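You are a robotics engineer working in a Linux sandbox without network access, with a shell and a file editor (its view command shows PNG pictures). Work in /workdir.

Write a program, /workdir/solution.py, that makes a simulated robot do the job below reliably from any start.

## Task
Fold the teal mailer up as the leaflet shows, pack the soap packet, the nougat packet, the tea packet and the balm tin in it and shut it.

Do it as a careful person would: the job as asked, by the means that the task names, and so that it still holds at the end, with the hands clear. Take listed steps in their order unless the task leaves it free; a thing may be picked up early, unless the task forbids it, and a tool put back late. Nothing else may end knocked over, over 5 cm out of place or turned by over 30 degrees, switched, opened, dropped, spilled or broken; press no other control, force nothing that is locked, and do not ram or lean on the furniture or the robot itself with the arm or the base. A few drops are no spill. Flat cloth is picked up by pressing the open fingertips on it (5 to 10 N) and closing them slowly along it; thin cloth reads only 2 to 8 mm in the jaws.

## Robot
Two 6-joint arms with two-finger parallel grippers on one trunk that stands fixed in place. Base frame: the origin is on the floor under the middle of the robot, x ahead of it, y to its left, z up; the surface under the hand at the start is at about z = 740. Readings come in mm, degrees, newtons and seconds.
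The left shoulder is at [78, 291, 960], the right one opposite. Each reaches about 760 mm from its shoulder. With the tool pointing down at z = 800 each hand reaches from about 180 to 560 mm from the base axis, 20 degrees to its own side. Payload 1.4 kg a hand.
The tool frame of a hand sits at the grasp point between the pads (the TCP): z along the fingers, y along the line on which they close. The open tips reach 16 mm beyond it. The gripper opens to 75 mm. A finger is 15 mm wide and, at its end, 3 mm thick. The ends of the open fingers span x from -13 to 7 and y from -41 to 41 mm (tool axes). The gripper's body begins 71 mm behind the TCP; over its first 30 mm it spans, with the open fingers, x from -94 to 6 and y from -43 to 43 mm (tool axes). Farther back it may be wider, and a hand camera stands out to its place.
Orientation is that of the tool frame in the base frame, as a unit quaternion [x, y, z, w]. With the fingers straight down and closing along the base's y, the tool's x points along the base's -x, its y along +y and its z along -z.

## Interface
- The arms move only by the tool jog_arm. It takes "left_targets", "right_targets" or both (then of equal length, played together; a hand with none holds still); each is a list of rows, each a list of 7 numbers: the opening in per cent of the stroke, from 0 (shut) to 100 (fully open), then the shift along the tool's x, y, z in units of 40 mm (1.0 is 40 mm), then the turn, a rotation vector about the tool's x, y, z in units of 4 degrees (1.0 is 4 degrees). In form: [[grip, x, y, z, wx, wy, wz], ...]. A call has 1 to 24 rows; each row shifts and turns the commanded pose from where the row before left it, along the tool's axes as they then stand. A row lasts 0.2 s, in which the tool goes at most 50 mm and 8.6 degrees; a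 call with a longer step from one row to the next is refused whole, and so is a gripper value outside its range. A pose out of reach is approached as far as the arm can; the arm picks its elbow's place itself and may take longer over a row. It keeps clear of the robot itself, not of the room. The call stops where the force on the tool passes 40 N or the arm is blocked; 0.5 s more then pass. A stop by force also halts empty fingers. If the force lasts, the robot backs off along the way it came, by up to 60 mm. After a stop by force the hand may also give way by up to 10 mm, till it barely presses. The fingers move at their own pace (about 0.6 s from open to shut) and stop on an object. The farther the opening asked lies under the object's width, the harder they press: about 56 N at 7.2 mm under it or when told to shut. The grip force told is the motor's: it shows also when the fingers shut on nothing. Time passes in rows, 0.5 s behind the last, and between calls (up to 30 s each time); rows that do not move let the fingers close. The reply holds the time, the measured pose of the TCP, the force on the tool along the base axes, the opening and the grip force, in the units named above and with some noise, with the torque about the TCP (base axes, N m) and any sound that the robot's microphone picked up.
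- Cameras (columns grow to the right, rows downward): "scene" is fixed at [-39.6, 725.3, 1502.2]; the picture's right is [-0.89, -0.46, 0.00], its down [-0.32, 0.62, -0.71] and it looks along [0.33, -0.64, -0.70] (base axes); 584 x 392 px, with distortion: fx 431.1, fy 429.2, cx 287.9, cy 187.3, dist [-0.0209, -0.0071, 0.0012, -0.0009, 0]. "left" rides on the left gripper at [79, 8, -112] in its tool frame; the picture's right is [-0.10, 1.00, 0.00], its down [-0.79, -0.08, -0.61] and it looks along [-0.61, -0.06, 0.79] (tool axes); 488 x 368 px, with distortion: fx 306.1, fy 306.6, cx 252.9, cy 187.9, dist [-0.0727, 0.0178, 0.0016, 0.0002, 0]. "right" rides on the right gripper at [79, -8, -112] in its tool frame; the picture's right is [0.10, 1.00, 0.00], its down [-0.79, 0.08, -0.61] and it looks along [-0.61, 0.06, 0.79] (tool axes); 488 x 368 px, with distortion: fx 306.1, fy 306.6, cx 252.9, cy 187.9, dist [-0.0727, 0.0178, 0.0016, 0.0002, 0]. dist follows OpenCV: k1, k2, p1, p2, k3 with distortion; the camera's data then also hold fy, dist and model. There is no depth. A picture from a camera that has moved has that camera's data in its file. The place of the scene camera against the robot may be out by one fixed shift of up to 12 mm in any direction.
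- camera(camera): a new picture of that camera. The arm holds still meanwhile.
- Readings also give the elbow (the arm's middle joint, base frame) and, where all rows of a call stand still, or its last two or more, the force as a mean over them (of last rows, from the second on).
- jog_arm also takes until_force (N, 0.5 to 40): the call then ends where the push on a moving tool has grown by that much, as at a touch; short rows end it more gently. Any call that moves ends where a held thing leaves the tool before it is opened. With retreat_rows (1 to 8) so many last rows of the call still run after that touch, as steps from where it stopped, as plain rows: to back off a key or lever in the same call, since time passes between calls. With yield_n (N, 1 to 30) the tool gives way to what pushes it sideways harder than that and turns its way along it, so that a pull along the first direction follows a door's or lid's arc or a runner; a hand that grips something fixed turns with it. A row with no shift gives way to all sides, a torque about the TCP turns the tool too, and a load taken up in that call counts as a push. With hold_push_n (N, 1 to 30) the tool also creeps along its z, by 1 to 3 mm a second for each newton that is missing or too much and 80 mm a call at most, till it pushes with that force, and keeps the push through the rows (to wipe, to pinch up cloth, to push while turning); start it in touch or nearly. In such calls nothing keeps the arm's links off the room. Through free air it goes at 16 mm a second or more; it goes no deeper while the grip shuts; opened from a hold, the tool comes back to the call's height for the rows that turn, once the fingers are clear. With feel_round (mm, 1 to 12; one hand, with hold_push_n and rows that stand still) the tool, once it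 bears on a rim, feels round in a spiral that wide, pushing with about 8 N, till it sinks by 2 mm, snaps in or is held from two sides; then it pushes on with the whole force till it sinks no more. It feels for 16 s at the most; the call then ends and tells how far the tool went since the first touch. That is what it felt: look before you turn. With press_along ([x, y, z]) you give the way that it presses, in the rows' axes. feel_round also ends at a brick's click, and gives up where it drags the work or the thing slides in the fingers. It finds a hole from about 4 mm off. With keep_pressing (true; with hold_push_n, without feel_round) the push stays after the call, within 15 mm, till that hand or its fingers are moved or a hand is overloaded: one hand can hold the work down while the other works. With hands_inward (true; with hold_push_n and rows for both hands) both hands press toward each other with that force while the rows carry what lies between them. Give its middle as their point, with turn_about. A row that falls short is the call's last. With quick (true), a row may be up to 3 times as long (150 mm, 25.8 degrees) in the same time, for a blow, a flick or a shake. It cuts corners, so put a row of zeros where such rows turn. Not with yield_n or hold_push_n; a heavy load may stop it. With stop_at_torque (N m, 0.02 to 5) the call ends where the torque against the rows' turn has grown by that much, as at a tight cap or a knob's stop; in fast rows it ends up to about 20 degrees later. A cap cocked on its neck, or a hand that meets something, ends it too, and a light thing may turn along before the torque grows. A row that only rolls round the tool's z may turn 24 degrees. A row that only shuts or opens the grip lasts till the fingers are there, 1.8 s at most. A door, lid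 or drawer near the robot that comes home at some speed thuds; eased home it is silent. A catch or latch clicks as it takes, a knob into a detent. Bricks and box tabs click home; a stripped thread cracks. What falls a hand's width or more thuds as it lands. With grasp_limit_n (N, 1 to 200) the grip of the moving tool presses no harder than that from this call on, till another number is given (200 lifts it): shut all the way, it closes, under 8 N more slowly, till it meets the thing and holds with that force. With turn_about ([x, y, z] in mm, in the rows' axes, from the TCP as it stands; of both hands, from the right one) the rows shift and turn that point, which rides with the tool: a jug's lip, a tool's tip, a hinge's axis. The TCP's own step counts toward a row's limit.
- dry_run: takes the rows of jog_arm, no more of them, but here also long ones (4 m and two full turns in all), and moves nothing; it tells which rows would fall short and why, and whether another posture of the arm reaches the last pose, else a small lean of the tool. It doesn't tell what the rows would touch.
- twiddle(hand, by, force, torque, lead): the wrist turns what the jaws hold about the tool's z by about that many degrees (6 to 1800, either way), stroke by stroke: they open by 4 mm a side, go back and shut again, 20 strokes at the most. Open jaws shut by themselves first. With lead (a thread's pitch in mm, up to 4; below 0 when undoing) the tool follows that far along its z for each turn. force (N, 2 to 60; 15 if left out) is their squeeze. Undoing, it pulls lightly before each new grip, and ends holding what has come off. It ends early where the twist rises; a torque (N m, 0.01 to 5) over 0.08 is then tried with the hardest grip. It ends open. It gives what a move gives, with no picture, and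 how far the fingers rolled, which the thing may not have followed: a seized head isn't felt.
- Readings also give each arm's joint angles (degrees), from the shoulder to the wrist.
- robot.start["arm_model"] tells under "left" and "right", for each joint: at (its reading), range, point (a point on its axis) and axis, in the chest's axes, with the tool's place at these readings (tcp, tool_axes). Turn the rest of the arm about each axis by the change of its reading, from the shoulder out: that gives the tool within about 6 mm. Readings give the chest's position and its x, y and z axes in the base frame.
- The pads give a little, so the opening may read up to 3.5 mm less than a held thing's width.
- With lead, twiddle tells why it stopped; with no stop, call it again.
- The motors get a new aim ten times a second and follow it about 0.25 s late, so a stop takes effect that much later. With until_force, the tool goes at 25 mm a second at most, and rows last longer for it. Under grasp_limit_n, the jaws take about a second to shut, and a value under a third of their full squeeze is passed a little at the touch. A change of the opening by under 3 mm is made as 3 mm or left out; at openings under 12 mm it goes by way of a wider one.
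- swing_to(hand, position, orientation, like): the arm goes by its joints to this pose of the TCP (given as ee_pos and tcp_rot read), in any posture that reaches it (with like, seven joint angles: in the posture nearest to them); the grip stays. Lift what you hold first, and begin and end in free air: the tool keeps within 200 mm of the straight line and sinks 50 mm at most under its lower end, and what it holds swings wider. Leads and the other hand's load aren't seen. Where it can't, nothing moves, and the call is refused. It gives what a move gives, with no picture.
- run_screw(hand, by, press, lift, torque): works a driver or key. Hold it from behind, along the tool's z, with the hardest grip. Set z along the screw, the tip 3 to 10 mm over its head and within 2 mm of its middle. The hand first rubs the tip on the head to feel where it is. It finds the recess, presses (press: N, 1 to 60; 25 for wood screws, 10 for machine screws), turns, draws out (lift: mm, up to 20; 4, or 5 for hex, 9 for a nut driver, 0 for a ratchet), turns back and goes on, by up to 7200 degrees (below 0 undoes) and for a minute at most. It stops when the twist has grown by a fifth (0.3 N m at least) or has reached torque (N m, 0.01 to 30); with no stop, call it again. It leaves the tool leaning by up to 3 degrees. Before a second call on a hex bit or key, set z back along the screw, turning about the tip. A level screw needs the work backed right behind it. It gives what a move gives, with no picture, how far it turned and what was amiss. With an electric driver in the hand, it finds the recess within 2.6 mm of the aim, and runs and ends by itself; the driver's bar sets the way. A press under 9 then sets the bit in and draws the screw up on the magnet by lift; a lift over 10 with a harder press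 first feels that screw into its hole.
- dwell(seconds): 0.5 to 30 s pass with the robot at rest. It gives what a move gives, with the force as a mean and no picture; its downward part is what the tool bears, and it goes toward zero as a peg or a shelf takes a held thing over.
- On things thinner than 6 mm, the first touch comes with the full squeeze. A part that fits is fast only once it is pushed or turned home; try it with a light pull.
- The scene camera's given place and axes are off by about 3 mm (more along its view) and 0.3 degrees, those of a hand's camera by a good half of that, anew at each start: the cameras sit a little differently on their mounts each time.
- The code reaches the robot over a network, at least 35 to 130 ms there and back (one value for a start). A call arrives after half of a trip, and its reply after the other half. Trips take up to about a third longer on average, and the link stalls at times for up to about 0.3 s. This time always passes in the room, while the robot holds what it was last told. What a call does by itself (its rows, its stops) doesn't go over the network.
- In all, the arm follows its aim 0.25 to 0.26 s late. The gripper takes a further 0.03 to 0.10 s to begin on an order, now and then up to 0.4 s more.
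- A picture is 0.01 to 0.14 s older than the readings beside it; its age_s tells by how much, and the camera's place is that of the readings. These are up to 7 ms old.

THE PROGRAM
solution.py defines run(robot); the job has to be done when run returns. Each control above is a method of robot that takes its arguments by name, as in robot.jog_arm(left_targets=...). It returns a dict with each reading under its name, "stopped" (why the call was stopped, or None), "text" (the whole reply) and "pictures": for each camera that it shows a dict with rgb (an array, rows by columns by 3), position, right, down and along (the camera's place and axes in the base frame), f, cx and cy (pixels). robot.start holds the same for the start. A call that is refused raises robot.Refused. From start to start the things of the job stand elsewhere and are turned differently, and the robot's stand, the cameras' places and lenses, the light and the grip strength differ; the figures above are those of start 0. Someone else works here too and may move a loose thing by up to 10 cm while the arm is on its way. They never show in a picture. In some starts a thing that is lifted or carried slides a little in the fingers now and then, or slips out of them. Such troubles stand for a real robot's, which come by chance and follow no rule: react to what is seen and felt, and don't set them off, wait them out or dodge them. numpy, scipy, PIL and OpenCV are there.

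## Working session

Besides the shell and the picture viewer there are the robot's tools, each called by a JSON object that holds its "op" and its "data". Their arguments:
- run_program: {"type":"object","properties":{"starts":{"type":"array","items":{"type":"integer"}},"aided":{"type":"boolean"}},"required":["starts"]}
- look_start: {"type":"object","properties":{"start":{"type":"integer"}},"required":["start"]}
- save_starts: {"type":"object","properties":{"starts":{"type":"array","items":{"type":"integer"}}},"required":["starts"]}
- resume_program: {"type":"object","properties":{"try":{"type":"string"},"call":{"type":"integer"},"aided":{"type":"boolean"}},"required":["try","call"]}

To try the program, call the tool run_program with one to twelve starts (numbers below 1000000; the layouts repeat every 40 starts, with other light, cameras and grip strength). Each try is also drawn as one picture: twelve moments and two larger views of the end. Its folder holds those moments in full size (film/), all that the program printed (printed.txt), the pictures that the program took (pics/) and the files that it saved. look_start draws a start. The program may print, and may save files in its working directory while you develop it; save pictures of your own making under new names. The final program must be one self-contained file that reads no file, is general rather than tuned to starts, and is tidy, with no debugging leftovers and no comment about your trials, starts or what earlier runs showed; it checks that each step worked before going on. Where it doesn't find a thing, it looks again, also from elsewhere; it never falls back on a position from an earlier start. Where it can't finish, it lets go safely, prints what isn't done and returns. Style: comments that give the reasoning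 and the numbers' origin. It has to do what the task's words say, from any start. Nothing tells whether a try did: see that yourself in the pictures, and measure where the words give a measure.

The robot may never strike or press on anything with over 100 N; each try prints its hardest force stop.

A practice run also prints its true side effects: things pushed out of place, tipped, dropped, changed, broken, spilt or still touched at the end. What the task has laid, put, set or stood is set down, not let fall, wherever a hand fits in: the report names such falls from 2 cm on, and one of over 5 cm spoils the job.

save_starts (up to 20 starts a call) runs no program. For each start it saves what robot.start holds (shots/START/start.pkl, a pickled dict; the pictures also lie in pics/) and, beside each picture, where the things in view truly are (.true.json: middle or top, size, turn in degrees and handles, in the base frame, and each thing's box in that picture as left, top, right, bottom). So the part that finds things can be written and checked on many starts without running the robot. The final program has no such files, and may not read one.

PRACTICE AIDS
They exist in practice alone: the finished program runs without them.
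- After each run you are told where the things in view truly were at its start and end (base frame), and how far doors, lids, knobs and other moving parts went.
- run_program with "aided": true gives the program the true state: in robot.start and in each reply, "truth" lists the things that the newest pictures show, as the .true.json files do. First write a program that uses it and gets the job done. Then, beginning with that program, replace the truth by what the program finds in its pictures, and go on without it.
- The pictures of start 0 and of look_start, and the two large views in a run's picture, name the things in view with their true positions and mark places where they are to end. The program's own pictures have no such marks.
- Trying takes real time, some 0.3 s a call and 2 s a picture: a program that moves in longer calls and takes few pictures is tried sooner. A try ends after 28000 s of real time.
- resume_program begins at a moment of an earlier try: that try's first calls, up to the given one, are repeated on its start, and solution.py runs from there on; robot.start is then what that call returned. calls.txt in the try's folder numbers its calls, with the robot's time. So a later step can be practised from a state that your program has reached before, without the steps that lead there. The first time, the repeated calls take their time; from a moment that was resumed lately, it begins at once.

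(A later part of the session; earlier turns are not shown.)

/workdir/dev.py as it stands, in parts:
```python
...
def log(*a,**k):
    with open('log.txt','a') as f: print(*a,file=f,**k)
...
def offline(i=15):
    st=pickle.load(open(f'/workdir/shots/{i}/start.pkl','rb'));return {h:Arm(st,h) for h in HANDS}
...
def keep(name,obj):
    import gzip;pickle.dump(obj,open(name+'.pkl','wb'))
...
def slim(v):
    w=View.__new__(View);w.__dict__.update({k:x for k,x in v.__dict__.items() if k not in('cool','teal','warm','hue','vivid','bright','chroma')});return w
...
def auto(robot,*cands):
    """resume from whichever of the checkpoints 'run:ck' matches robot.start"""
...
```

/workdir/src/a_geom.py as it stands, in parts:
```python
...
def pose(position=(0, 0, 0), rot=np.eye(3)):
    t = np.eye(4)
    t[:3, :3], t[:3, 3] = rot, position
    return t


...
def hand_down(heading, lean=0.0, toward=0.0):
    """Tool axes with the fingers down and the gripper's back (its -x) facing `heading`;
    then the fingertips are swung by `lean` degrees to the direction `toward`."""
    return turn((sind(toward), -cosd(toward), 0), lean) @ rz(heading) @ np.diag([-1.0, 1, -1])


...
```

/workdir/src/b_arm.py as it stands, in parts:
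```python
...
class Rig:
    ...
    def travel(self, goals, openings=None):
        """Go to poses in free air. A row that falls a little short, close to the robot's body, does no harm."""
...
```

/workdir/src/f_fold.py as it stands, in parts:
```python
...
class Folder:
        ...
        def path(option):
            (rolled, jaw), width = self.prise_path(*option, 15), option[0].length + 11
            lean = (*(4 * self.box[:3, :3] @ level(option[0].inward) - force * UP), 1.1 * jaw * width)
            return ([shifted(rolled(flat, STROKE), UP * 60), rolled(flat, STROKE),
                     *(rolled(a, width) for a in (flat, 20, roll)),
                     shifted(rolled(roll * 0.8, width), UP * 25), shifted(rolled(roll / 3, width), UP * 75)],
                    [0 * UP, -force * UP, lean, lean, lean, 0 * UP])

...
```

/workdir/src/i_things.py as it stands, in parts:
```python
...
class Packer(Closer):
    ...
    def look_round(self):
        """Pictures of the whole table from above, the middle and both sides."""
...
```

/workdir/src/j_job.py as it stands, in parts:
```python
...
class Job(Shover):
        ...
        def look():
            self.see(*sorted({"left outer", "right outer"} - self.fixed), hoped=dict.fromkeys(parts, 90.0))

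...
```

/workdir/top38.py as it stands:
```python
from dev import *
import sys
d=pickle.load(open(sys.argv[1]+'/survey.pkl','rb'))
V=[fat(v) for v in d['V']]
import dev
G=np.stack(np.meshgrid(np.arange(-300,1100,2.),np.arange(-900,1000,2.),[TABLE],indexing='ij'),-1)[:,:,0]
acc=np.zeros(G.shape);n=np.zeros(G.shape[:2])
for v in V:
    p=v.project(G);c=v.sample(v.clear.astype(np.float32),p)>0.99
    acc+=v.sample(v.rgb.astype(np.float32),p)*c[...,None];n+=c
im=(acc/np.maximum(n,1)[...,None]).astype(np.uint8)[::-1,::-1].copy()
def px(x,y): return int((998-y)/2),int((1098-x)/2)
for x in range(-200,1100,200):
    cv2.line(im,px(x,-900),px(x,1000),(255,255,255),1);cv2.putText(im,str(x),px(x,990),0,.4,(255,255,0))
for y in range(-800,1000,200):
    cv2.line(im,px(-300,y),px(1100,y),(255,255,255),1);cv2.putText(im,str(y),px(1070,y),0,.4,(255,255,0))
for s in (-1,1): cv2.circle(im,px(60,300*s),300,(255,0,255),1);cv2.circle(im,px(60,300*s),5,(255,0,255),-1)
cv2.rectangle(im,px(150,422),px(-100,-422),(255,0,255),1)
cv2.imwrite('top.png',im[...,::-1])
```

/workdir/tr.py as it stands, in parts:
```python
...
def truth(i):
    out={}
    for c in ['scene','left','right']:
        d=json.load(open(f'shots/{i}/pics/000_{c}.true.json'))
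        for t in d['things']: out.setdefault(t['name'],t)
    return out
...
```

View /workdir/top.png

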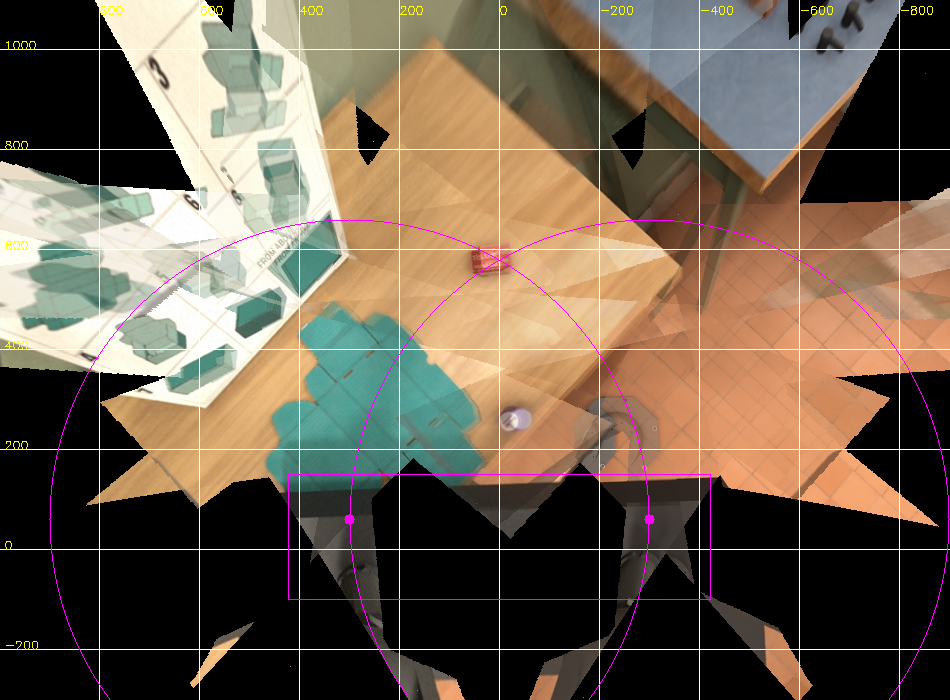

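View /workdir/all40.png

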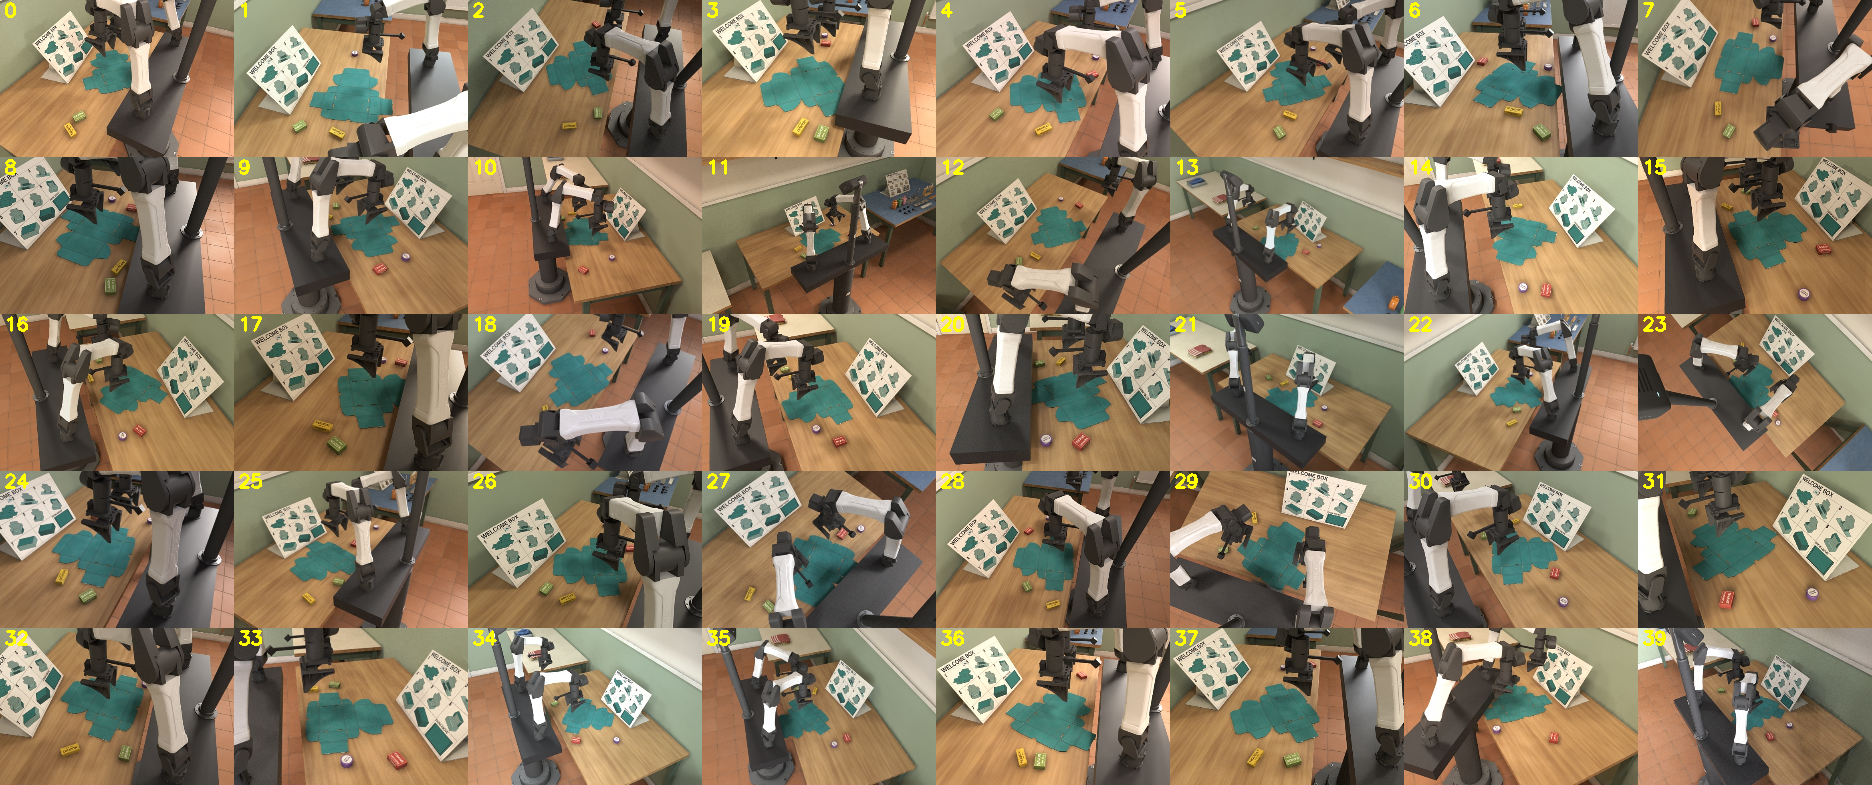

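```bash
cd /workdir && cat mg.sh && cat src/b_arm.py
```

```text
# mg.sh end 'pre-code' run:ck ...  -> solution.py resuming at whichever checkpoint matches
end=$1; pre=$2; shift; shift
cat > /workdir/solution.py <<EOT
import sys;sys.path.insert(0,'/workdir')
import dev
from dev import *
@guarded
def run(robot):
    F,k=auto(robot,*'$*'.split())
    $pre
    stages(F,k,$end)
EOT
for c in "$@"; do grep -H "== ck ${c#*:} " /workdir/runs/${c%:*}*/log.txt | sed 's#/workdir/runs/##; s#/log.txt:==##'; done
# -------------------------------------------------------------------- arms

JOINTS = [0, 1, 3, 4, 5, 6]     # the third of the seven listed joints is a fixed dummy
TIP = 16.0                      # the fingertips reach this far beyond the TCP
STROKE = 75.0
# Degrees by which each joint yields per N m of gravity load without its motor
# noticing, and rough link masses (kg) for that load; both fitted to camera measurements.
SAG = np.array([0.0, 0.06, 0.12, 0.7, 0.5, 0.0])
MASSES = (1.2, 1.0, 0.45, 0.4, 0.9)
# The motors hold their aim like springs (N m per radian, from force against lag).
STIFFNESS = np.array([80.0, 80.0, 80.0, 11.0, 10.0, 10.0])
FLEX = 0.6                      # mm a newton by which links and gears give unseen by the motors
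# Corners of the gripper's body and the hand camera (tool frame).
HULL = np.array([(x, y, z) for x in (-94, 6) for y in (-43, 43) for z in (-71, -101)] + [(95, 0, -112)]
                + [(-44 + x, y, -170) for x, y in ((34, 0), (-34, 0), (0, 34), (0, -34))], float)
# The robot's own collision check, as dry_run shows it: balls on the hand (x, y, z, radius) keep out of the
# plate that carries the arms (its front, side and top) and out of each arm's foot (its radius and top).
BALLS = np.array([(x, y * side, z, radius) for side in (-1, 1) for x, y, z, radius in (
    (-78, 28, -84, 23), (-10, 39, -53, 39), (91, 13, -119, 17), (-8, 34, -6, 31), (-80, 47, -60, 30),
    (-44, 0, -170, 34))], float)
PLATE, FOOT = np.array([150.0, 422.0, 851.0]), np.array([48.0, 985.0])


def jog_rows(poses, opening):
    """The rows that lead from each commanded pose to the next, in the robot's units."""
    steps = [inv(a) @ b for a, b in zip(poses, poses[1:])]
    grip = float(np.clip(100 * opening / STROKE, 0, 100))
    return [[grip, *(s[:3, 3] / 40).tolist(), *(rotvec(s[:3, :3]) / 4).tolist()] for s in steps]


class Arm:
    """Kinematics of one arm, with the joint offsets that put its readings right."""

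    def __init__(self, start, hand):
        model = start["arm_model"][hand]
        chest = np.array(start["chest position"], float)
        self.hand = hand
        self.side = 1 if hand == LEFT else -1
        self.rest = np.array(model["at"], float)[JOINTS]
        self.low, self.high = np.array(model["range"], float)[JOINTS].T
        self.least = np.maximum(self.low, (-360, -360, 24, -360, -360, -360))   # the elbow is straight at 14
        self.points = np.array(model["point"], float)[JOINTS] + chest
        self.axes = np.array([unit(a) for a in np.array(model["axis"])[JOINTS]])
        tool = Rotation.from_matrix(np.array(model["tool_axes"]).T).as_matrix()
        self.tool = pose(np.array(model["tcp"]) + chest, tool)
        self.offsets = np.zeros(6)
        self.mount = np.eye(4)      # error of the camera's seat on the hand

    def chain(self, q):
        """Tool pose, and a point and the axis of each joint, at joint angles q."""
        rot, shift = np.eye(3), np.zeros(3)
        points, axes = np.empty((6, 3)), np.empty((6, 3))
        for i in range(6):
            points[i], axes[i] = rot @ self.points[i] + shift, rot @ self.axes[i]
            rot = rot @ turn(self.axes[i], q[i] - self.rest[i])
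            shift = points[i] - rot @ self.points[i]
        return pose(shift, rot) @ self.tool, points, axes

    def forward(self, q):
        return self.chain(q)[0]

    def solve(self, target, q):
        """Joint angles nearest to q for a tool pose, and the miss in mm (1 degree counts 3.5 mm)."""
        q = np.array(q, float)
        for _ in range(40):
            tool, points, axes = self.chain(q)
            spin = np.radians(rotvec(target[:3, :3] @ tool[:3, :3].T))
            miss = np.r_[target[:3, 3] - tool[:3, 3], 200 * spin]
            if np.linalg.norm(miss) < 0.05:
                break
            jac = np.vstack([np.cross(axes, tool[:3, 3] - points).T, 200 * axes.T])
            step = np.degrees(np.linalg.solve(jac.T @ jac + 25 * np.eye(6), jac.T @ miss))
            q = np.clip(q + step * min(1, 20 / np.abs(step).max()), self.low, self.high)
        return q, np.linalg.norm(miss)

    def sag(self, q):
        """Degrees by which the joints yield to the arm's own weight."""
        tool, points, axes = self.chain(q)
        centres = [(points[1] + points[2]) / 2, (points[2] + points[3]) / 2, points[3], points[4],
                   apply(tool, (-40, 0, -110))]
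        torque = np.zeros(6)
        for centre, mass, carried_by in zip(centres, MASSES, (2, 3, 3, 4, 6)):
            moment = np.cross(centre - points[:carried_by], (0, 0, -9.81e-3 * mass))
            torque[:carried_by] += (moment * axes[:carried_by]).sum(1)
        return SAG * torque

    def error(self, q):
        """The rigid motion that takes the pose read at q to the true one."""
        return self.forward(q + self.offsets + self.sag(q)) @ inv(self.forward(q))

    def give(self, q, push):
        """Degrees by which the joints lag their aim while the tool exerts `push`: a force in the
        base frame, at the fingertips or at the place along the jaws' line that a fourth number gives."""
        tool, points, axes = self.chain(q)
        at = apply(tool, (0, push[3] if len(push) > 3 else 0, TIP))
        torque = np.cross(axes, at - points) @ push[:3] / 1000
        return np.degrees(torque / STIFFNESS)

    def yielding(self, q, way, jaw=0.0):
        """By how much (mm, base frame) the fingertip lags its aim for each newton that it pushes this way."""
        tip = (0, jaw, TIP)
        return apply(self.forward(q + self.give(q, (*way, jaw))), tip) - apply(self.forward(q), tip) + FLEX * way

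    def command_for(self, target, q, push=None):
        """The pose to ask for so that the tool truly comes to `target` and pushes there with the
        force `push`; the joint angles asked; the miss."""
        bias = self.offsets + self.sag(q)
        true_q, miss = self.solve(target, q + bias)
        q = true_q - self.offsets - self.sag(true_q - bias)
        if push is not None:
            q = q + self.give(q, push)
        asked = np.clip(q, self.least + 0.5, self.high - 0.5)
        return self.forward(asked), asked, miss + 2 * np.abs(asked - q).sum()

    def posture(self, target):
        """Joint angles for a true pose, whatever the arm's present ones; None if out of reach."""
        bearing = np.degrees(np.arctan2(target[1, 3] - self.points[0, 1], target[0, 3] - self.points[0, 0]))
        for roll in (0, -80, 80):
            _, q, miss = self.command_for(target, np.array([-bearing, 40, 85, 45, 90, roll]))
            if miss < 0.5:
                return q
        return None

    def clearance(self, command):
        """How far (mm) the hand is from the robot's body."""
        x, y, z = apply(command, BALLS[:, :3]).T
        radius = np.hypot(x - self.points[0, 0], y - self.points[0, 1])
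        beyond = (np.c_[x, np.abs(y), z] - PLATE, np.c_[radius, z] - FOOT)
        return min((np.linalg.norm(np.maximum(b, 0), axis=1) - BALLS[:, 3]).min() for b in beyond)

    def margin(self, q):
        """Degrees left to the nearest joint limit."""
        return min((q - self.least).min(), (self.high - q).min())


class Rig:
    """The robot's controls in terms of true tool poses."""

    carrying = False    # whether a hand holds one of the things
    clicks = 0          # how many have been heard so far
    stop = ""           # why the last move was stopped

    def __init__(self, robot):
        self.robot = robot
        self.reading = robot.start
        self.arms = {h: Arm(robot.start, h) for h in HANDS}
        self.command = {h: self.read_pose(h) for h in HANDS}
        self.opening = {h: self.reading[h + "_opening"] for h in HANDS}
        self.aim = {h: self.where(h) for h in HANDS}

    def read_pose(self, hand):
        rot = Rotation.from_quat(self.reading[hand + "_tcp_rot"]).as_matrix()
        return pose(self.reading[hand + "_ee_pos"], rot)

    def joints(self, hand):
        return np.array(self.reading[hand + "_joint angles"], float)[JOINTS]

    def where(self, hand):
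        """The tool's true pose."""
        return self.arms[hand].error(self.joints(hand)) @ self.read_pose(hand)

    def force(self, hand):
        return np.array(self.reading[hand + "_force"], float)

    def gap(self, hand):
        return self.reading[hand + "_opening"]

    @staticmethod
    def steps(first, waypoints, pace=40.0, spin=7.5):
        """One pose a row along straight legs; a row may take 50 mm and 8.6 degrees at the most."""
        rows = []
        for point in waypoints:
            distance, angle = apart(first, point)
            count = max(1, int(np.ceil(max(distance / pace, angle / spin) - 1e-6)))
            rows += [blend(first, point, (i + 1) / count) for i in range(count)]
            first = point
        return rows

    def trace(self, hand, rows, q=None, pushes=None, room=8.0, slack=0.5):
        """Commands and joint angles for true poses, or None where the arm would miss
        one by more than `slack` or have less than `room` to the robot's body."""
        arm = self.arms[hand]
        q = self.joints(hand) if q is None else q
        commands, angles = [], []
        for i, row in enumerate(rows):
            command, q, miss = arm.command_for(row, q, None if pushes is None else pushes[min(i, len(pushes) - 1)])
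            if miss > slack or arm.clearance(command) < room:
                return None
            commands.append(command)
            angles.append(q)
        return commands, angles

    def play(self, paths, openings=None, pushes=None, **options):
        """Run true poses, one a row, for one hand or both. False if the call was stopped."""
        count = max(len(p) for p in paths.values())
        plan = {}
        for hand, path in paths.items():
            path = list(path) + [path[-1]] * (count - len(path))
            # Paths are checked strictly when they are chosen; here a near miss is better than giving up.
            traced = self.trace(hand, path, pushes=(pushes or {}).get(hand), room=-6, slack=7)
            if traced is None:
                raise Trouble(f"the {hand} arm can't reach where it has to go")
            gaps = list(np.atleast_1d((openings or {}).get(hand, self.opening[hand])))
            plan[hand] = list(zip(path, traced[0], gaps + [gaps[-1]] * (count - len(gaps))))
        done = 0
        while done < count:
            rows, ends, command = {hand: [] for hand in plan}, [], dict(self.command)
            for i in range(done, count):
                # A change of push moves the command too, which can make a row longer than allowed.
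                parts = max(len(self.steps(command[h], [plan[h][i][1]], 49, 8.4)) for h in plan)
                if len(ends) + parts > 24:
                    break
                ends += [i] * parts
                for hand in plan:
                    marks = [blend(command[hand], plan[hand][i][1], k / parts) for k in range(parts + 1)]
                    rows[hand] += jog_rows(marks, plan[hand][i][2])
                    command[hand] = marks[-1]
            try:
                self.reading = self.robot.jog_arm(**{h + "_targets": r for h, r in rows.items()}, **options)
            except self.robot.Refused as refusal:
                raise Trouble(f"a move was refused: {refusal}") from None
            self.clicks += sum(line.count("click") for line in self.reading["text"].splitlines() if "heard" in line)
            done = ends[-1] + 1
            for hand in plan:
                self.aim[hand], self.command[hand], self.opening[hand] = plan[hand][done - 1]
            self.stop = why = self.reading["stopped"] or ""
            if why or "out of reach" in self.reading["text"]:
                # A springy flap that touches both fingers and gives way counts as a lost hold.
                row = re.search(r"row (\d+)", why)
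                harmless = "left the tool" in why and not self.carrying
                # A stop sets the commands of both hands back to poses that aren't told.
                for hand in sorted(HANDS, key=lambda h: h in plan):
                    if hand in plan or not harmless:
                        self.command[hand], self.aim[hand] = self.read_pose(hand), self.where(hand)
                    self.restate(hand)
                if not harmless:
                    return False
                if row:
                    done = max(ends[min(int(row[1]), len(ends)) - 1], ends[0] + (ends[0] < count - 1))
        return True

    def restate(self, hand):
        """Rows only tell changes; swing_to is the one control that sets a command outright."""
        command = self.command[hand]
        with suppress(self.robot.Refused):
            self.reading = self.robot.swing_to(hand=hand, position=command[:3, 3].tolist(),
                                               orientation=Rotation.from_matrix(command[:3, :3]).as_quat().tolist(),
                                               like=list(self.reading[hand + "_joint angles"]))

    def move(self, hand, *waypoints, pace=40.0, spin=7.5, opening=None, **options):
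        """Go straight through waypoints at so many mm and degrees a row."""
        rows = self.steps(self.aim[hand], waypoints, pace, spin)
        return self.play({hand: rows}, None if opening is None else {hand: opening}, **options)

    def ease(self, hand, waypoints, pushes=None):
        """The least joint margin along these poses; -1 if the arm can't take them all."""
        q = self.arms[hand].posture(waypoints[0])
        traced = None if q is None else self.trace(hand, waypoints, q, pushes)
        return -1 if traced is None else min(self.arms[hand].margin(q) for q in traced[1])

    def route(self, hand, goal):
        """Rows to a pose in free air. The position goes straight, but the turn follows the joints,
        since the shortest turn may lie beyond the wrist's range."""
        arm, start = self.arms[hand], self.aim[hand]
        first, last = self.joints(hand), arm.posture(goal)
        if last is None:
            raise Trouble(f"the {hand} arm can't reach where it has to go")
        count = int(max(np.abs(last - first).max() / 6.5, apart(start, goal)[0] / 36, apart(start, goal)[1] / 6.5)) + 1
        shares = np.arange(1, count + 1) / count
        swung = [arm.error(q) @ arm.forward(q) for q in first + shares[:, None] * (last - first)]
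        straight = [pose(blend(start, goal, s)[:3, 3], t[:3, :3]) for s, t in zip(shares, swung)]
        swung = [shifted(t, (0, 0, max(0, s[2, 3] - t[2, 3]))) for s, t in zip(straight, swung)]
        # Close to the robot's body the way has to bow out.
        for bow in (0, 30, 60):
            for rows in (straight, swung):
                rows = [shifted(row, (bow * min(1, 2 * sind(180 * s)), 0, 0)) for s, row in zip(shares, rows)]
                if self.trace(hand, rows, room=3) is not None:
                    return rows
        return swung

    def allows(self, hand, poses):
        """Whether the robot's own check, which knows the shape of its body, lets a hand travel
        to the first of these poses and go on through the others."""
        traced = self.trace(hand, self.route(hand, poses[0]) + poses[1:], room=0)
        if traced is None:
            return False
        commands = traced[0][::-1][::len(traced[0]) // 24 + 1][::-1]
        with suppress(self.robot.Refused):
            rows = jog_rows([self.command[hand], *commands], STROKE)
            return "fall short" not in self.robot.dry_run(**{hand + "_targets": rows})["text"]
        return False

    def travel(self, goals, openings=None):
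        """Go to poses in free air. A row that falls a little short, close to the robot's body, does no harm."""
        for _ in range(3):
            if self.play({h: self.route(h, goal) for h, goal in goals.items()}, openings):
                return
            if self.stop:
                break
        raise Trouble("an arm was stopped on its way")

    def settle(self, hand, target, rounds=2, most=25.0):
        """Make up for the lag that friction and load leave between the aim and the hand."""
        for _ in range(rounds):
            lag = apply(target, (0, 0, TIP)) - apply(self.where(hand), (0, 0, TIP))
            lead = self.aim[hand][:3, 3] + lag - target[:3, 3]
            if np.linalg.norm(lag) < 1.2 or np.linalg.norm(lead) > most:
                break
            self.play({hand: [shifted(self.aim[hand], lag)] * 2})

    def drive(self, hand, marks, force, most, jaw=0.0):
        """Go through close (pose, direction) marks against a flap that resists along those directions.
        The arm gives 2 to 11 mm a newton, so each step is led by the force that the last lag showed.
        Gives the last push, and the share of the marks that were reached."""
        arm, tip = self.arms[hand], (0, jaw, TIP)
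        for reached, (mark, way) in enumerate(list(marks) + [marks[-1]]):
            for _ in range(5):
                push, target = force * way, shifted(mark, way * force * FLEX)
                if not self.play({hand: self.steps(self.aim[hand], [target], 12)}, pushes={hand: [(*push, jaw)]}):
                    raise Trouble("a flap is stuck")
                soft = arm.yielding(self.joints(hand), way, jaw)
                lag = apply(target, tip) - apply(self.where(hand), tip)
                if DEBUG: note('d%.1f' % force, *lag.round().astype(int), end=' ')
                force = float(np.clip(force + lag @ soft / (soft @ soft + 2), 0, most))
                if lag @ way < 6:
                    break
            else:
                break
        return push, reached / len(marks)

    def track(self, hand, marks, most=45.0):
        """Go through close (pose, opening) marks under a load whose direction isn't known:
        the lag that is left at each mark is added to the lead of the next aim."""
        lead = np.zeros(3)
        for mark, opening in marks:
            for _ in range(4):
                # Should the flap slip away, the hand must not strike the table.
                lead[2] = max(lead[2], TABLE - 6 - apply(mark, (0, 0, TIP))[2])
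                rows = self.steps(self.aim[hand], [shifted(mark, lead)], 8, 4)
                if not self.play({hand: rows}, {hand: np.linspace(self.opening[hand], opening, len(rows) + 1)[1:]}):
                    raise Trouble("a flap is stuck")
                lag = apply(mark, (0, 0, TIP)) - apply(self.where(hand), (0, 0, TIP))
                if DEBUG: note('t', *lag.round().astype(int), end=' ')
                lead = lead + 0.9 * lag
                lead *= most / max(most, np.linalg.norm(lead))
                if np.linalg.norm(lag) < 4.5:
                    break
            if DEBUG: note('lead', lead.round())

    def back_off(self, hand, waypoints, push, pace=15.0):
        """Leave a loaded pose, dropping the push over the first rows."""
        rows = self.steps(self.aim[hand], waypoints, pace)
        self.play({hand: rows}, pushes={hand: [push * share for share in (0.75, 0.5, 0.25, 0)]})

    def loosen(self, hand):
        """Open the jaws by 20 mm wherever the hand is."""
        self.opening[hand] = min(self.gap(hand) + 20, STROKE)
        with suppress(self.robot.Refused):
            rows = jog_rows([self.command[hand]] * 5, self.opening[hand])
            self.reading = self.robot.jog_arm(**{hand + "_targets": rows}, grasp_limit_n=200)

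    def grip(self, hand, opening, **options):
        return self.play({hand: [self.aim[hand]]}, {hand: opening}, **options)

    def picture(self, camera):
        """A new view; that of a hand is placed by the calibration."""
        view = View(self.robot.camera(camera=camera)["pictures"][camera], camera)
        if camera in HANDS:
            view.q, view.tool = self.joints(camera), self.read_pose(camera)
            view.seat = inv(view.tool) @ view.place
            view.place = self.where(camera) @ view.seat @ self.arms[camera].mount
            view.hide(self.where(camera), self.gap(camera))
        return view

    def look(self, hand):
        """A hand's picture once the arm has come to rest, as a picture is older than the readings."""
        self.reading = self.robot.dwell(seconds=0.5)
        return self.picture(hand)
```

```bash
cd /workdir && python - <<'EOF'
from dev import *
A=offline(38)
for h in HANDS: print(A[h].low,A[h].high,A[h].points[0])
EOF
cat > solution.py <<'EOT'
import sys;sys.path.insert(0,'/workdir')
import dev
from dev import *
@guarded
def run(robot):
    F,k=auto(robot,'126:1')
    rig=F.rig;V=F.look_round()
    for x,y,z,hd,ln in [(250,520,1040,50,0),(80,620,1040,90,0),(80,620,1000,0,0),(60,620,900,90,0)]:
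        try:
            rig.travel({LEFT:pose((x,y,z),hand_down(hd,ln))},{LEFT:STROKE});V.append(rig.look(LEFT))
        except Trouble as t: log(t)
        log(rig.robot.n,{k:(t['centre'],t['yaw']) for k,t in rig.robot.truth.items() if 'mailer' not in k})
    keep('survey',dict(V=[slim(v) for v in V],B=F.box))
EOT
```

```text
[-148.  -88.    2.  -88.    2. -118.] [173. 118. 175.  88. 178. 118.] [ 60.1 300.2 919.2]
[-148.  -88.    2.  -88.    2. -118.] [173. 118. 175.  88. 178. 118.] [  60.1 -299.8  919.2]
```

{"op": "resume_program", "data": {"try": "126_start38", "call": 39, "aided": true}}

```text
start 38: the program ran to its end; ended at 101 s after 28 calls; force stops 0; side effects: none; picture: runs/128_start38/film.png
truly, at the start (base frame, mm): teal mailer middle [313.0, 206.0, 741.0], turned 41.0 degrees; teal mailer inside top [310.0, 209.0, 743.0], turned 41.0 degrees; tea packet middle [579.0, 1.0, 751.0], turned -85.0 degrees; balm tin middle [266.0, -37.0, 751.0], turned 133.0 degrees; teal mailer right back ear middle [348.0, 349.0, 741.0], turned to 0.0 degrees (shut 90.0, open 0.0); teal mailer right lid wing middle [283.0, 406.0, 741.0], turned to 0.0 degrees (shut 90.0, open 0.0); teal mailer left front ear middle [277.0, 64.0, 741.0], turned to -0.0 degrees (shut 90.0, open 0.0); teal mailer right outer wall middle [409.0, 290.0, 741.0], turned to -0.0 degrees (shut 90.0, open 0.0); teal mailer right wall top middle [433.0, 311.0, 741.0], turned to 0.0 degrees (shut 90.0, open 0.0); teal mailer back wall middle [256.0, 271.0, 741.0], turned to -0.0 degrees (shut 90.0, open 0.0); teal mailer right inner wall middle [457.0, 332.0, 741.0], turned to 0.0 degrees (shut 90.0, open 0.0); teal mailer left wall top middle [192.0, 102.0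, 741.0], turned to 0.0 degrees (shut 90.0, open 0.0); teal mailer left outer wall middle [216.0, 123.0, 741.0], turned to -0.0 degrees (shut 90.0, open 0.0); teal mailer lid middle [202.0, 335.0, 741.0], turned to -0.0 degrees (shut 90.0, open 0.0); teal mailer left inner wall middle [168.0, 81.0, 741.0], turned to 0.0 degrees (shut 90.0, open 0.0); leaflet middle [522.0, 494.0, 873.0], turned -45.0 degrees
truly, at the end (base frame, mm): teal mailer middle [313.0, 206.0, 741.0], turned 41.0 degrees; teal mailer inside top [310.0, 209.0, 743.0], turned 41.0 degrees; tea packet middle [579.0, 1.0, 751.0], turned -85.0 degrees; balm tin middle [266.0, -37.0, 751.0], turned 133.0 degrees; teal mailer tuck flap middle [149.0, 395.0, 741.0], turned to -0.0 degrees (shut 90.0, open 0.0); teal mailer right lid wing middle [283.0, 406.0, 741.0], turned to 0.0 degrees (shut 90.0, open 0.0); teal mailer lid middle [202.0, 335.0, 741.0], turned to -0.0 degrees (shut 90.0, open 0.0); teal mailer left lid wing middle [119.0, 264.0, 741.0], turned to 0.0 degrees (shut 90.0, open 0.0); teal mailer right back ear middle [348.0, 349.0, 741.0], turned to 0.0 degrees (shut 90.0, open 0.0); teal mailer back wall middle [256.0, 271.0, 741.0], turned to -0.0 degrees (shut 90.0, open 0.0)
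truly, parts that move: teal mailer right back ear turns from 90 (shut) to 0 (open) degrees: 0 at the start, 0 to 0 on the way, 0 at the end; teal mailer right lid wing turns from 90 (shut) to 0 (open) degrees: 0 at the start, 0 to 0 on the way, 0 at the end; teal mailer left front ear turns from 90 (shut) to 0 (open) degrees: -0 at the start, -0 to -0 on the way, -0 at the end; teal mailer right outer wall turns from 90 (shut) to 0 (open) degrees: -0 at the start, -0 to -0 on the way, -0 at the end; teal mailer right wall top turns from 90 (shut) to 0 (open) degrees: 0 at the start, 0 to 0 on the way, 0 at the end; teal mailer back wall turns from 90 (shut) to 0 (open) degrees: -0 at the start, -0 to -0 on the way, -0 at the end; teal mailer right inner wall turns from 90 (shut) to 0 (open) degrees: 0 at the start, 0 to 0 on the way, 0 at the end; teal mailer left wall top turns from 90 (shut) to 0 (open) degrees: 0 at the start, 0 to 0 on the way, 0 at the end
```

```bash
cd /workdir && cut -c1-300 runs/128_start38/log.txt; python top38.py runs/128_start38; python - <<'EOF'
import cv2,glob,numpy as np
f=sorted(glob.glob('/workdir/runs/128_start38/pics/*left.png'))[-6:]
ims=[cv2.imread(x) for x in f];print(f)
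cv2.imwrite('/workdir/m.png',np.vstack([np.hstack(ims[:3]),np.hstack(ims[3:])]))
EOF
```

```text
resumed 126_start38 1
the left arm can't reach where it has to go
61 {'tea packet': ([579.0, 1.0, 751.0], -85.0), 'balm tin': ([266.0, -37.0, 751.0], 133.0), 'leaflet': ([522.0, 494.0, 873.0], -45.0)}
the left arm can't reach where it has to go
61 {'tea packet': ([579.0, 1.0, 751.0], -85.0), 'balm tin': ([266.0, -37.0, 751.0], 133.0), 'leaflet': ([522.0, 494.0, 873.0], -45.0)}
64 {'soap packet': ([112.0, 465.0, 751.0], 17.0), 'nougat packet': ([37.0, 517.0, 750.0], -113.0), 'tea packet': ([579.0, 1.0, 751.0], -85.0), 'balm tin': ([266.0, -37.0, 751.0], 133.0)}
67 {'tea packet': ([579.0, 1.0, 751.0], -85.0), 'balm tin': ([266.0, -37.0, 751.0], 133.0)}
wall 35
['/workdir/runs/128_start38/pics/053_left.png', '/workdir/runs/128_start38/pics/059_left.png', '/workdir/runs/128_start38/pics/065_left.png', '/workdir/runs/128_start38/pics/071_left.png', '/workdir/runs/128_start38/pics/080_left.png', '/workdir/runs/128_start38/pics/083_left.png']
```

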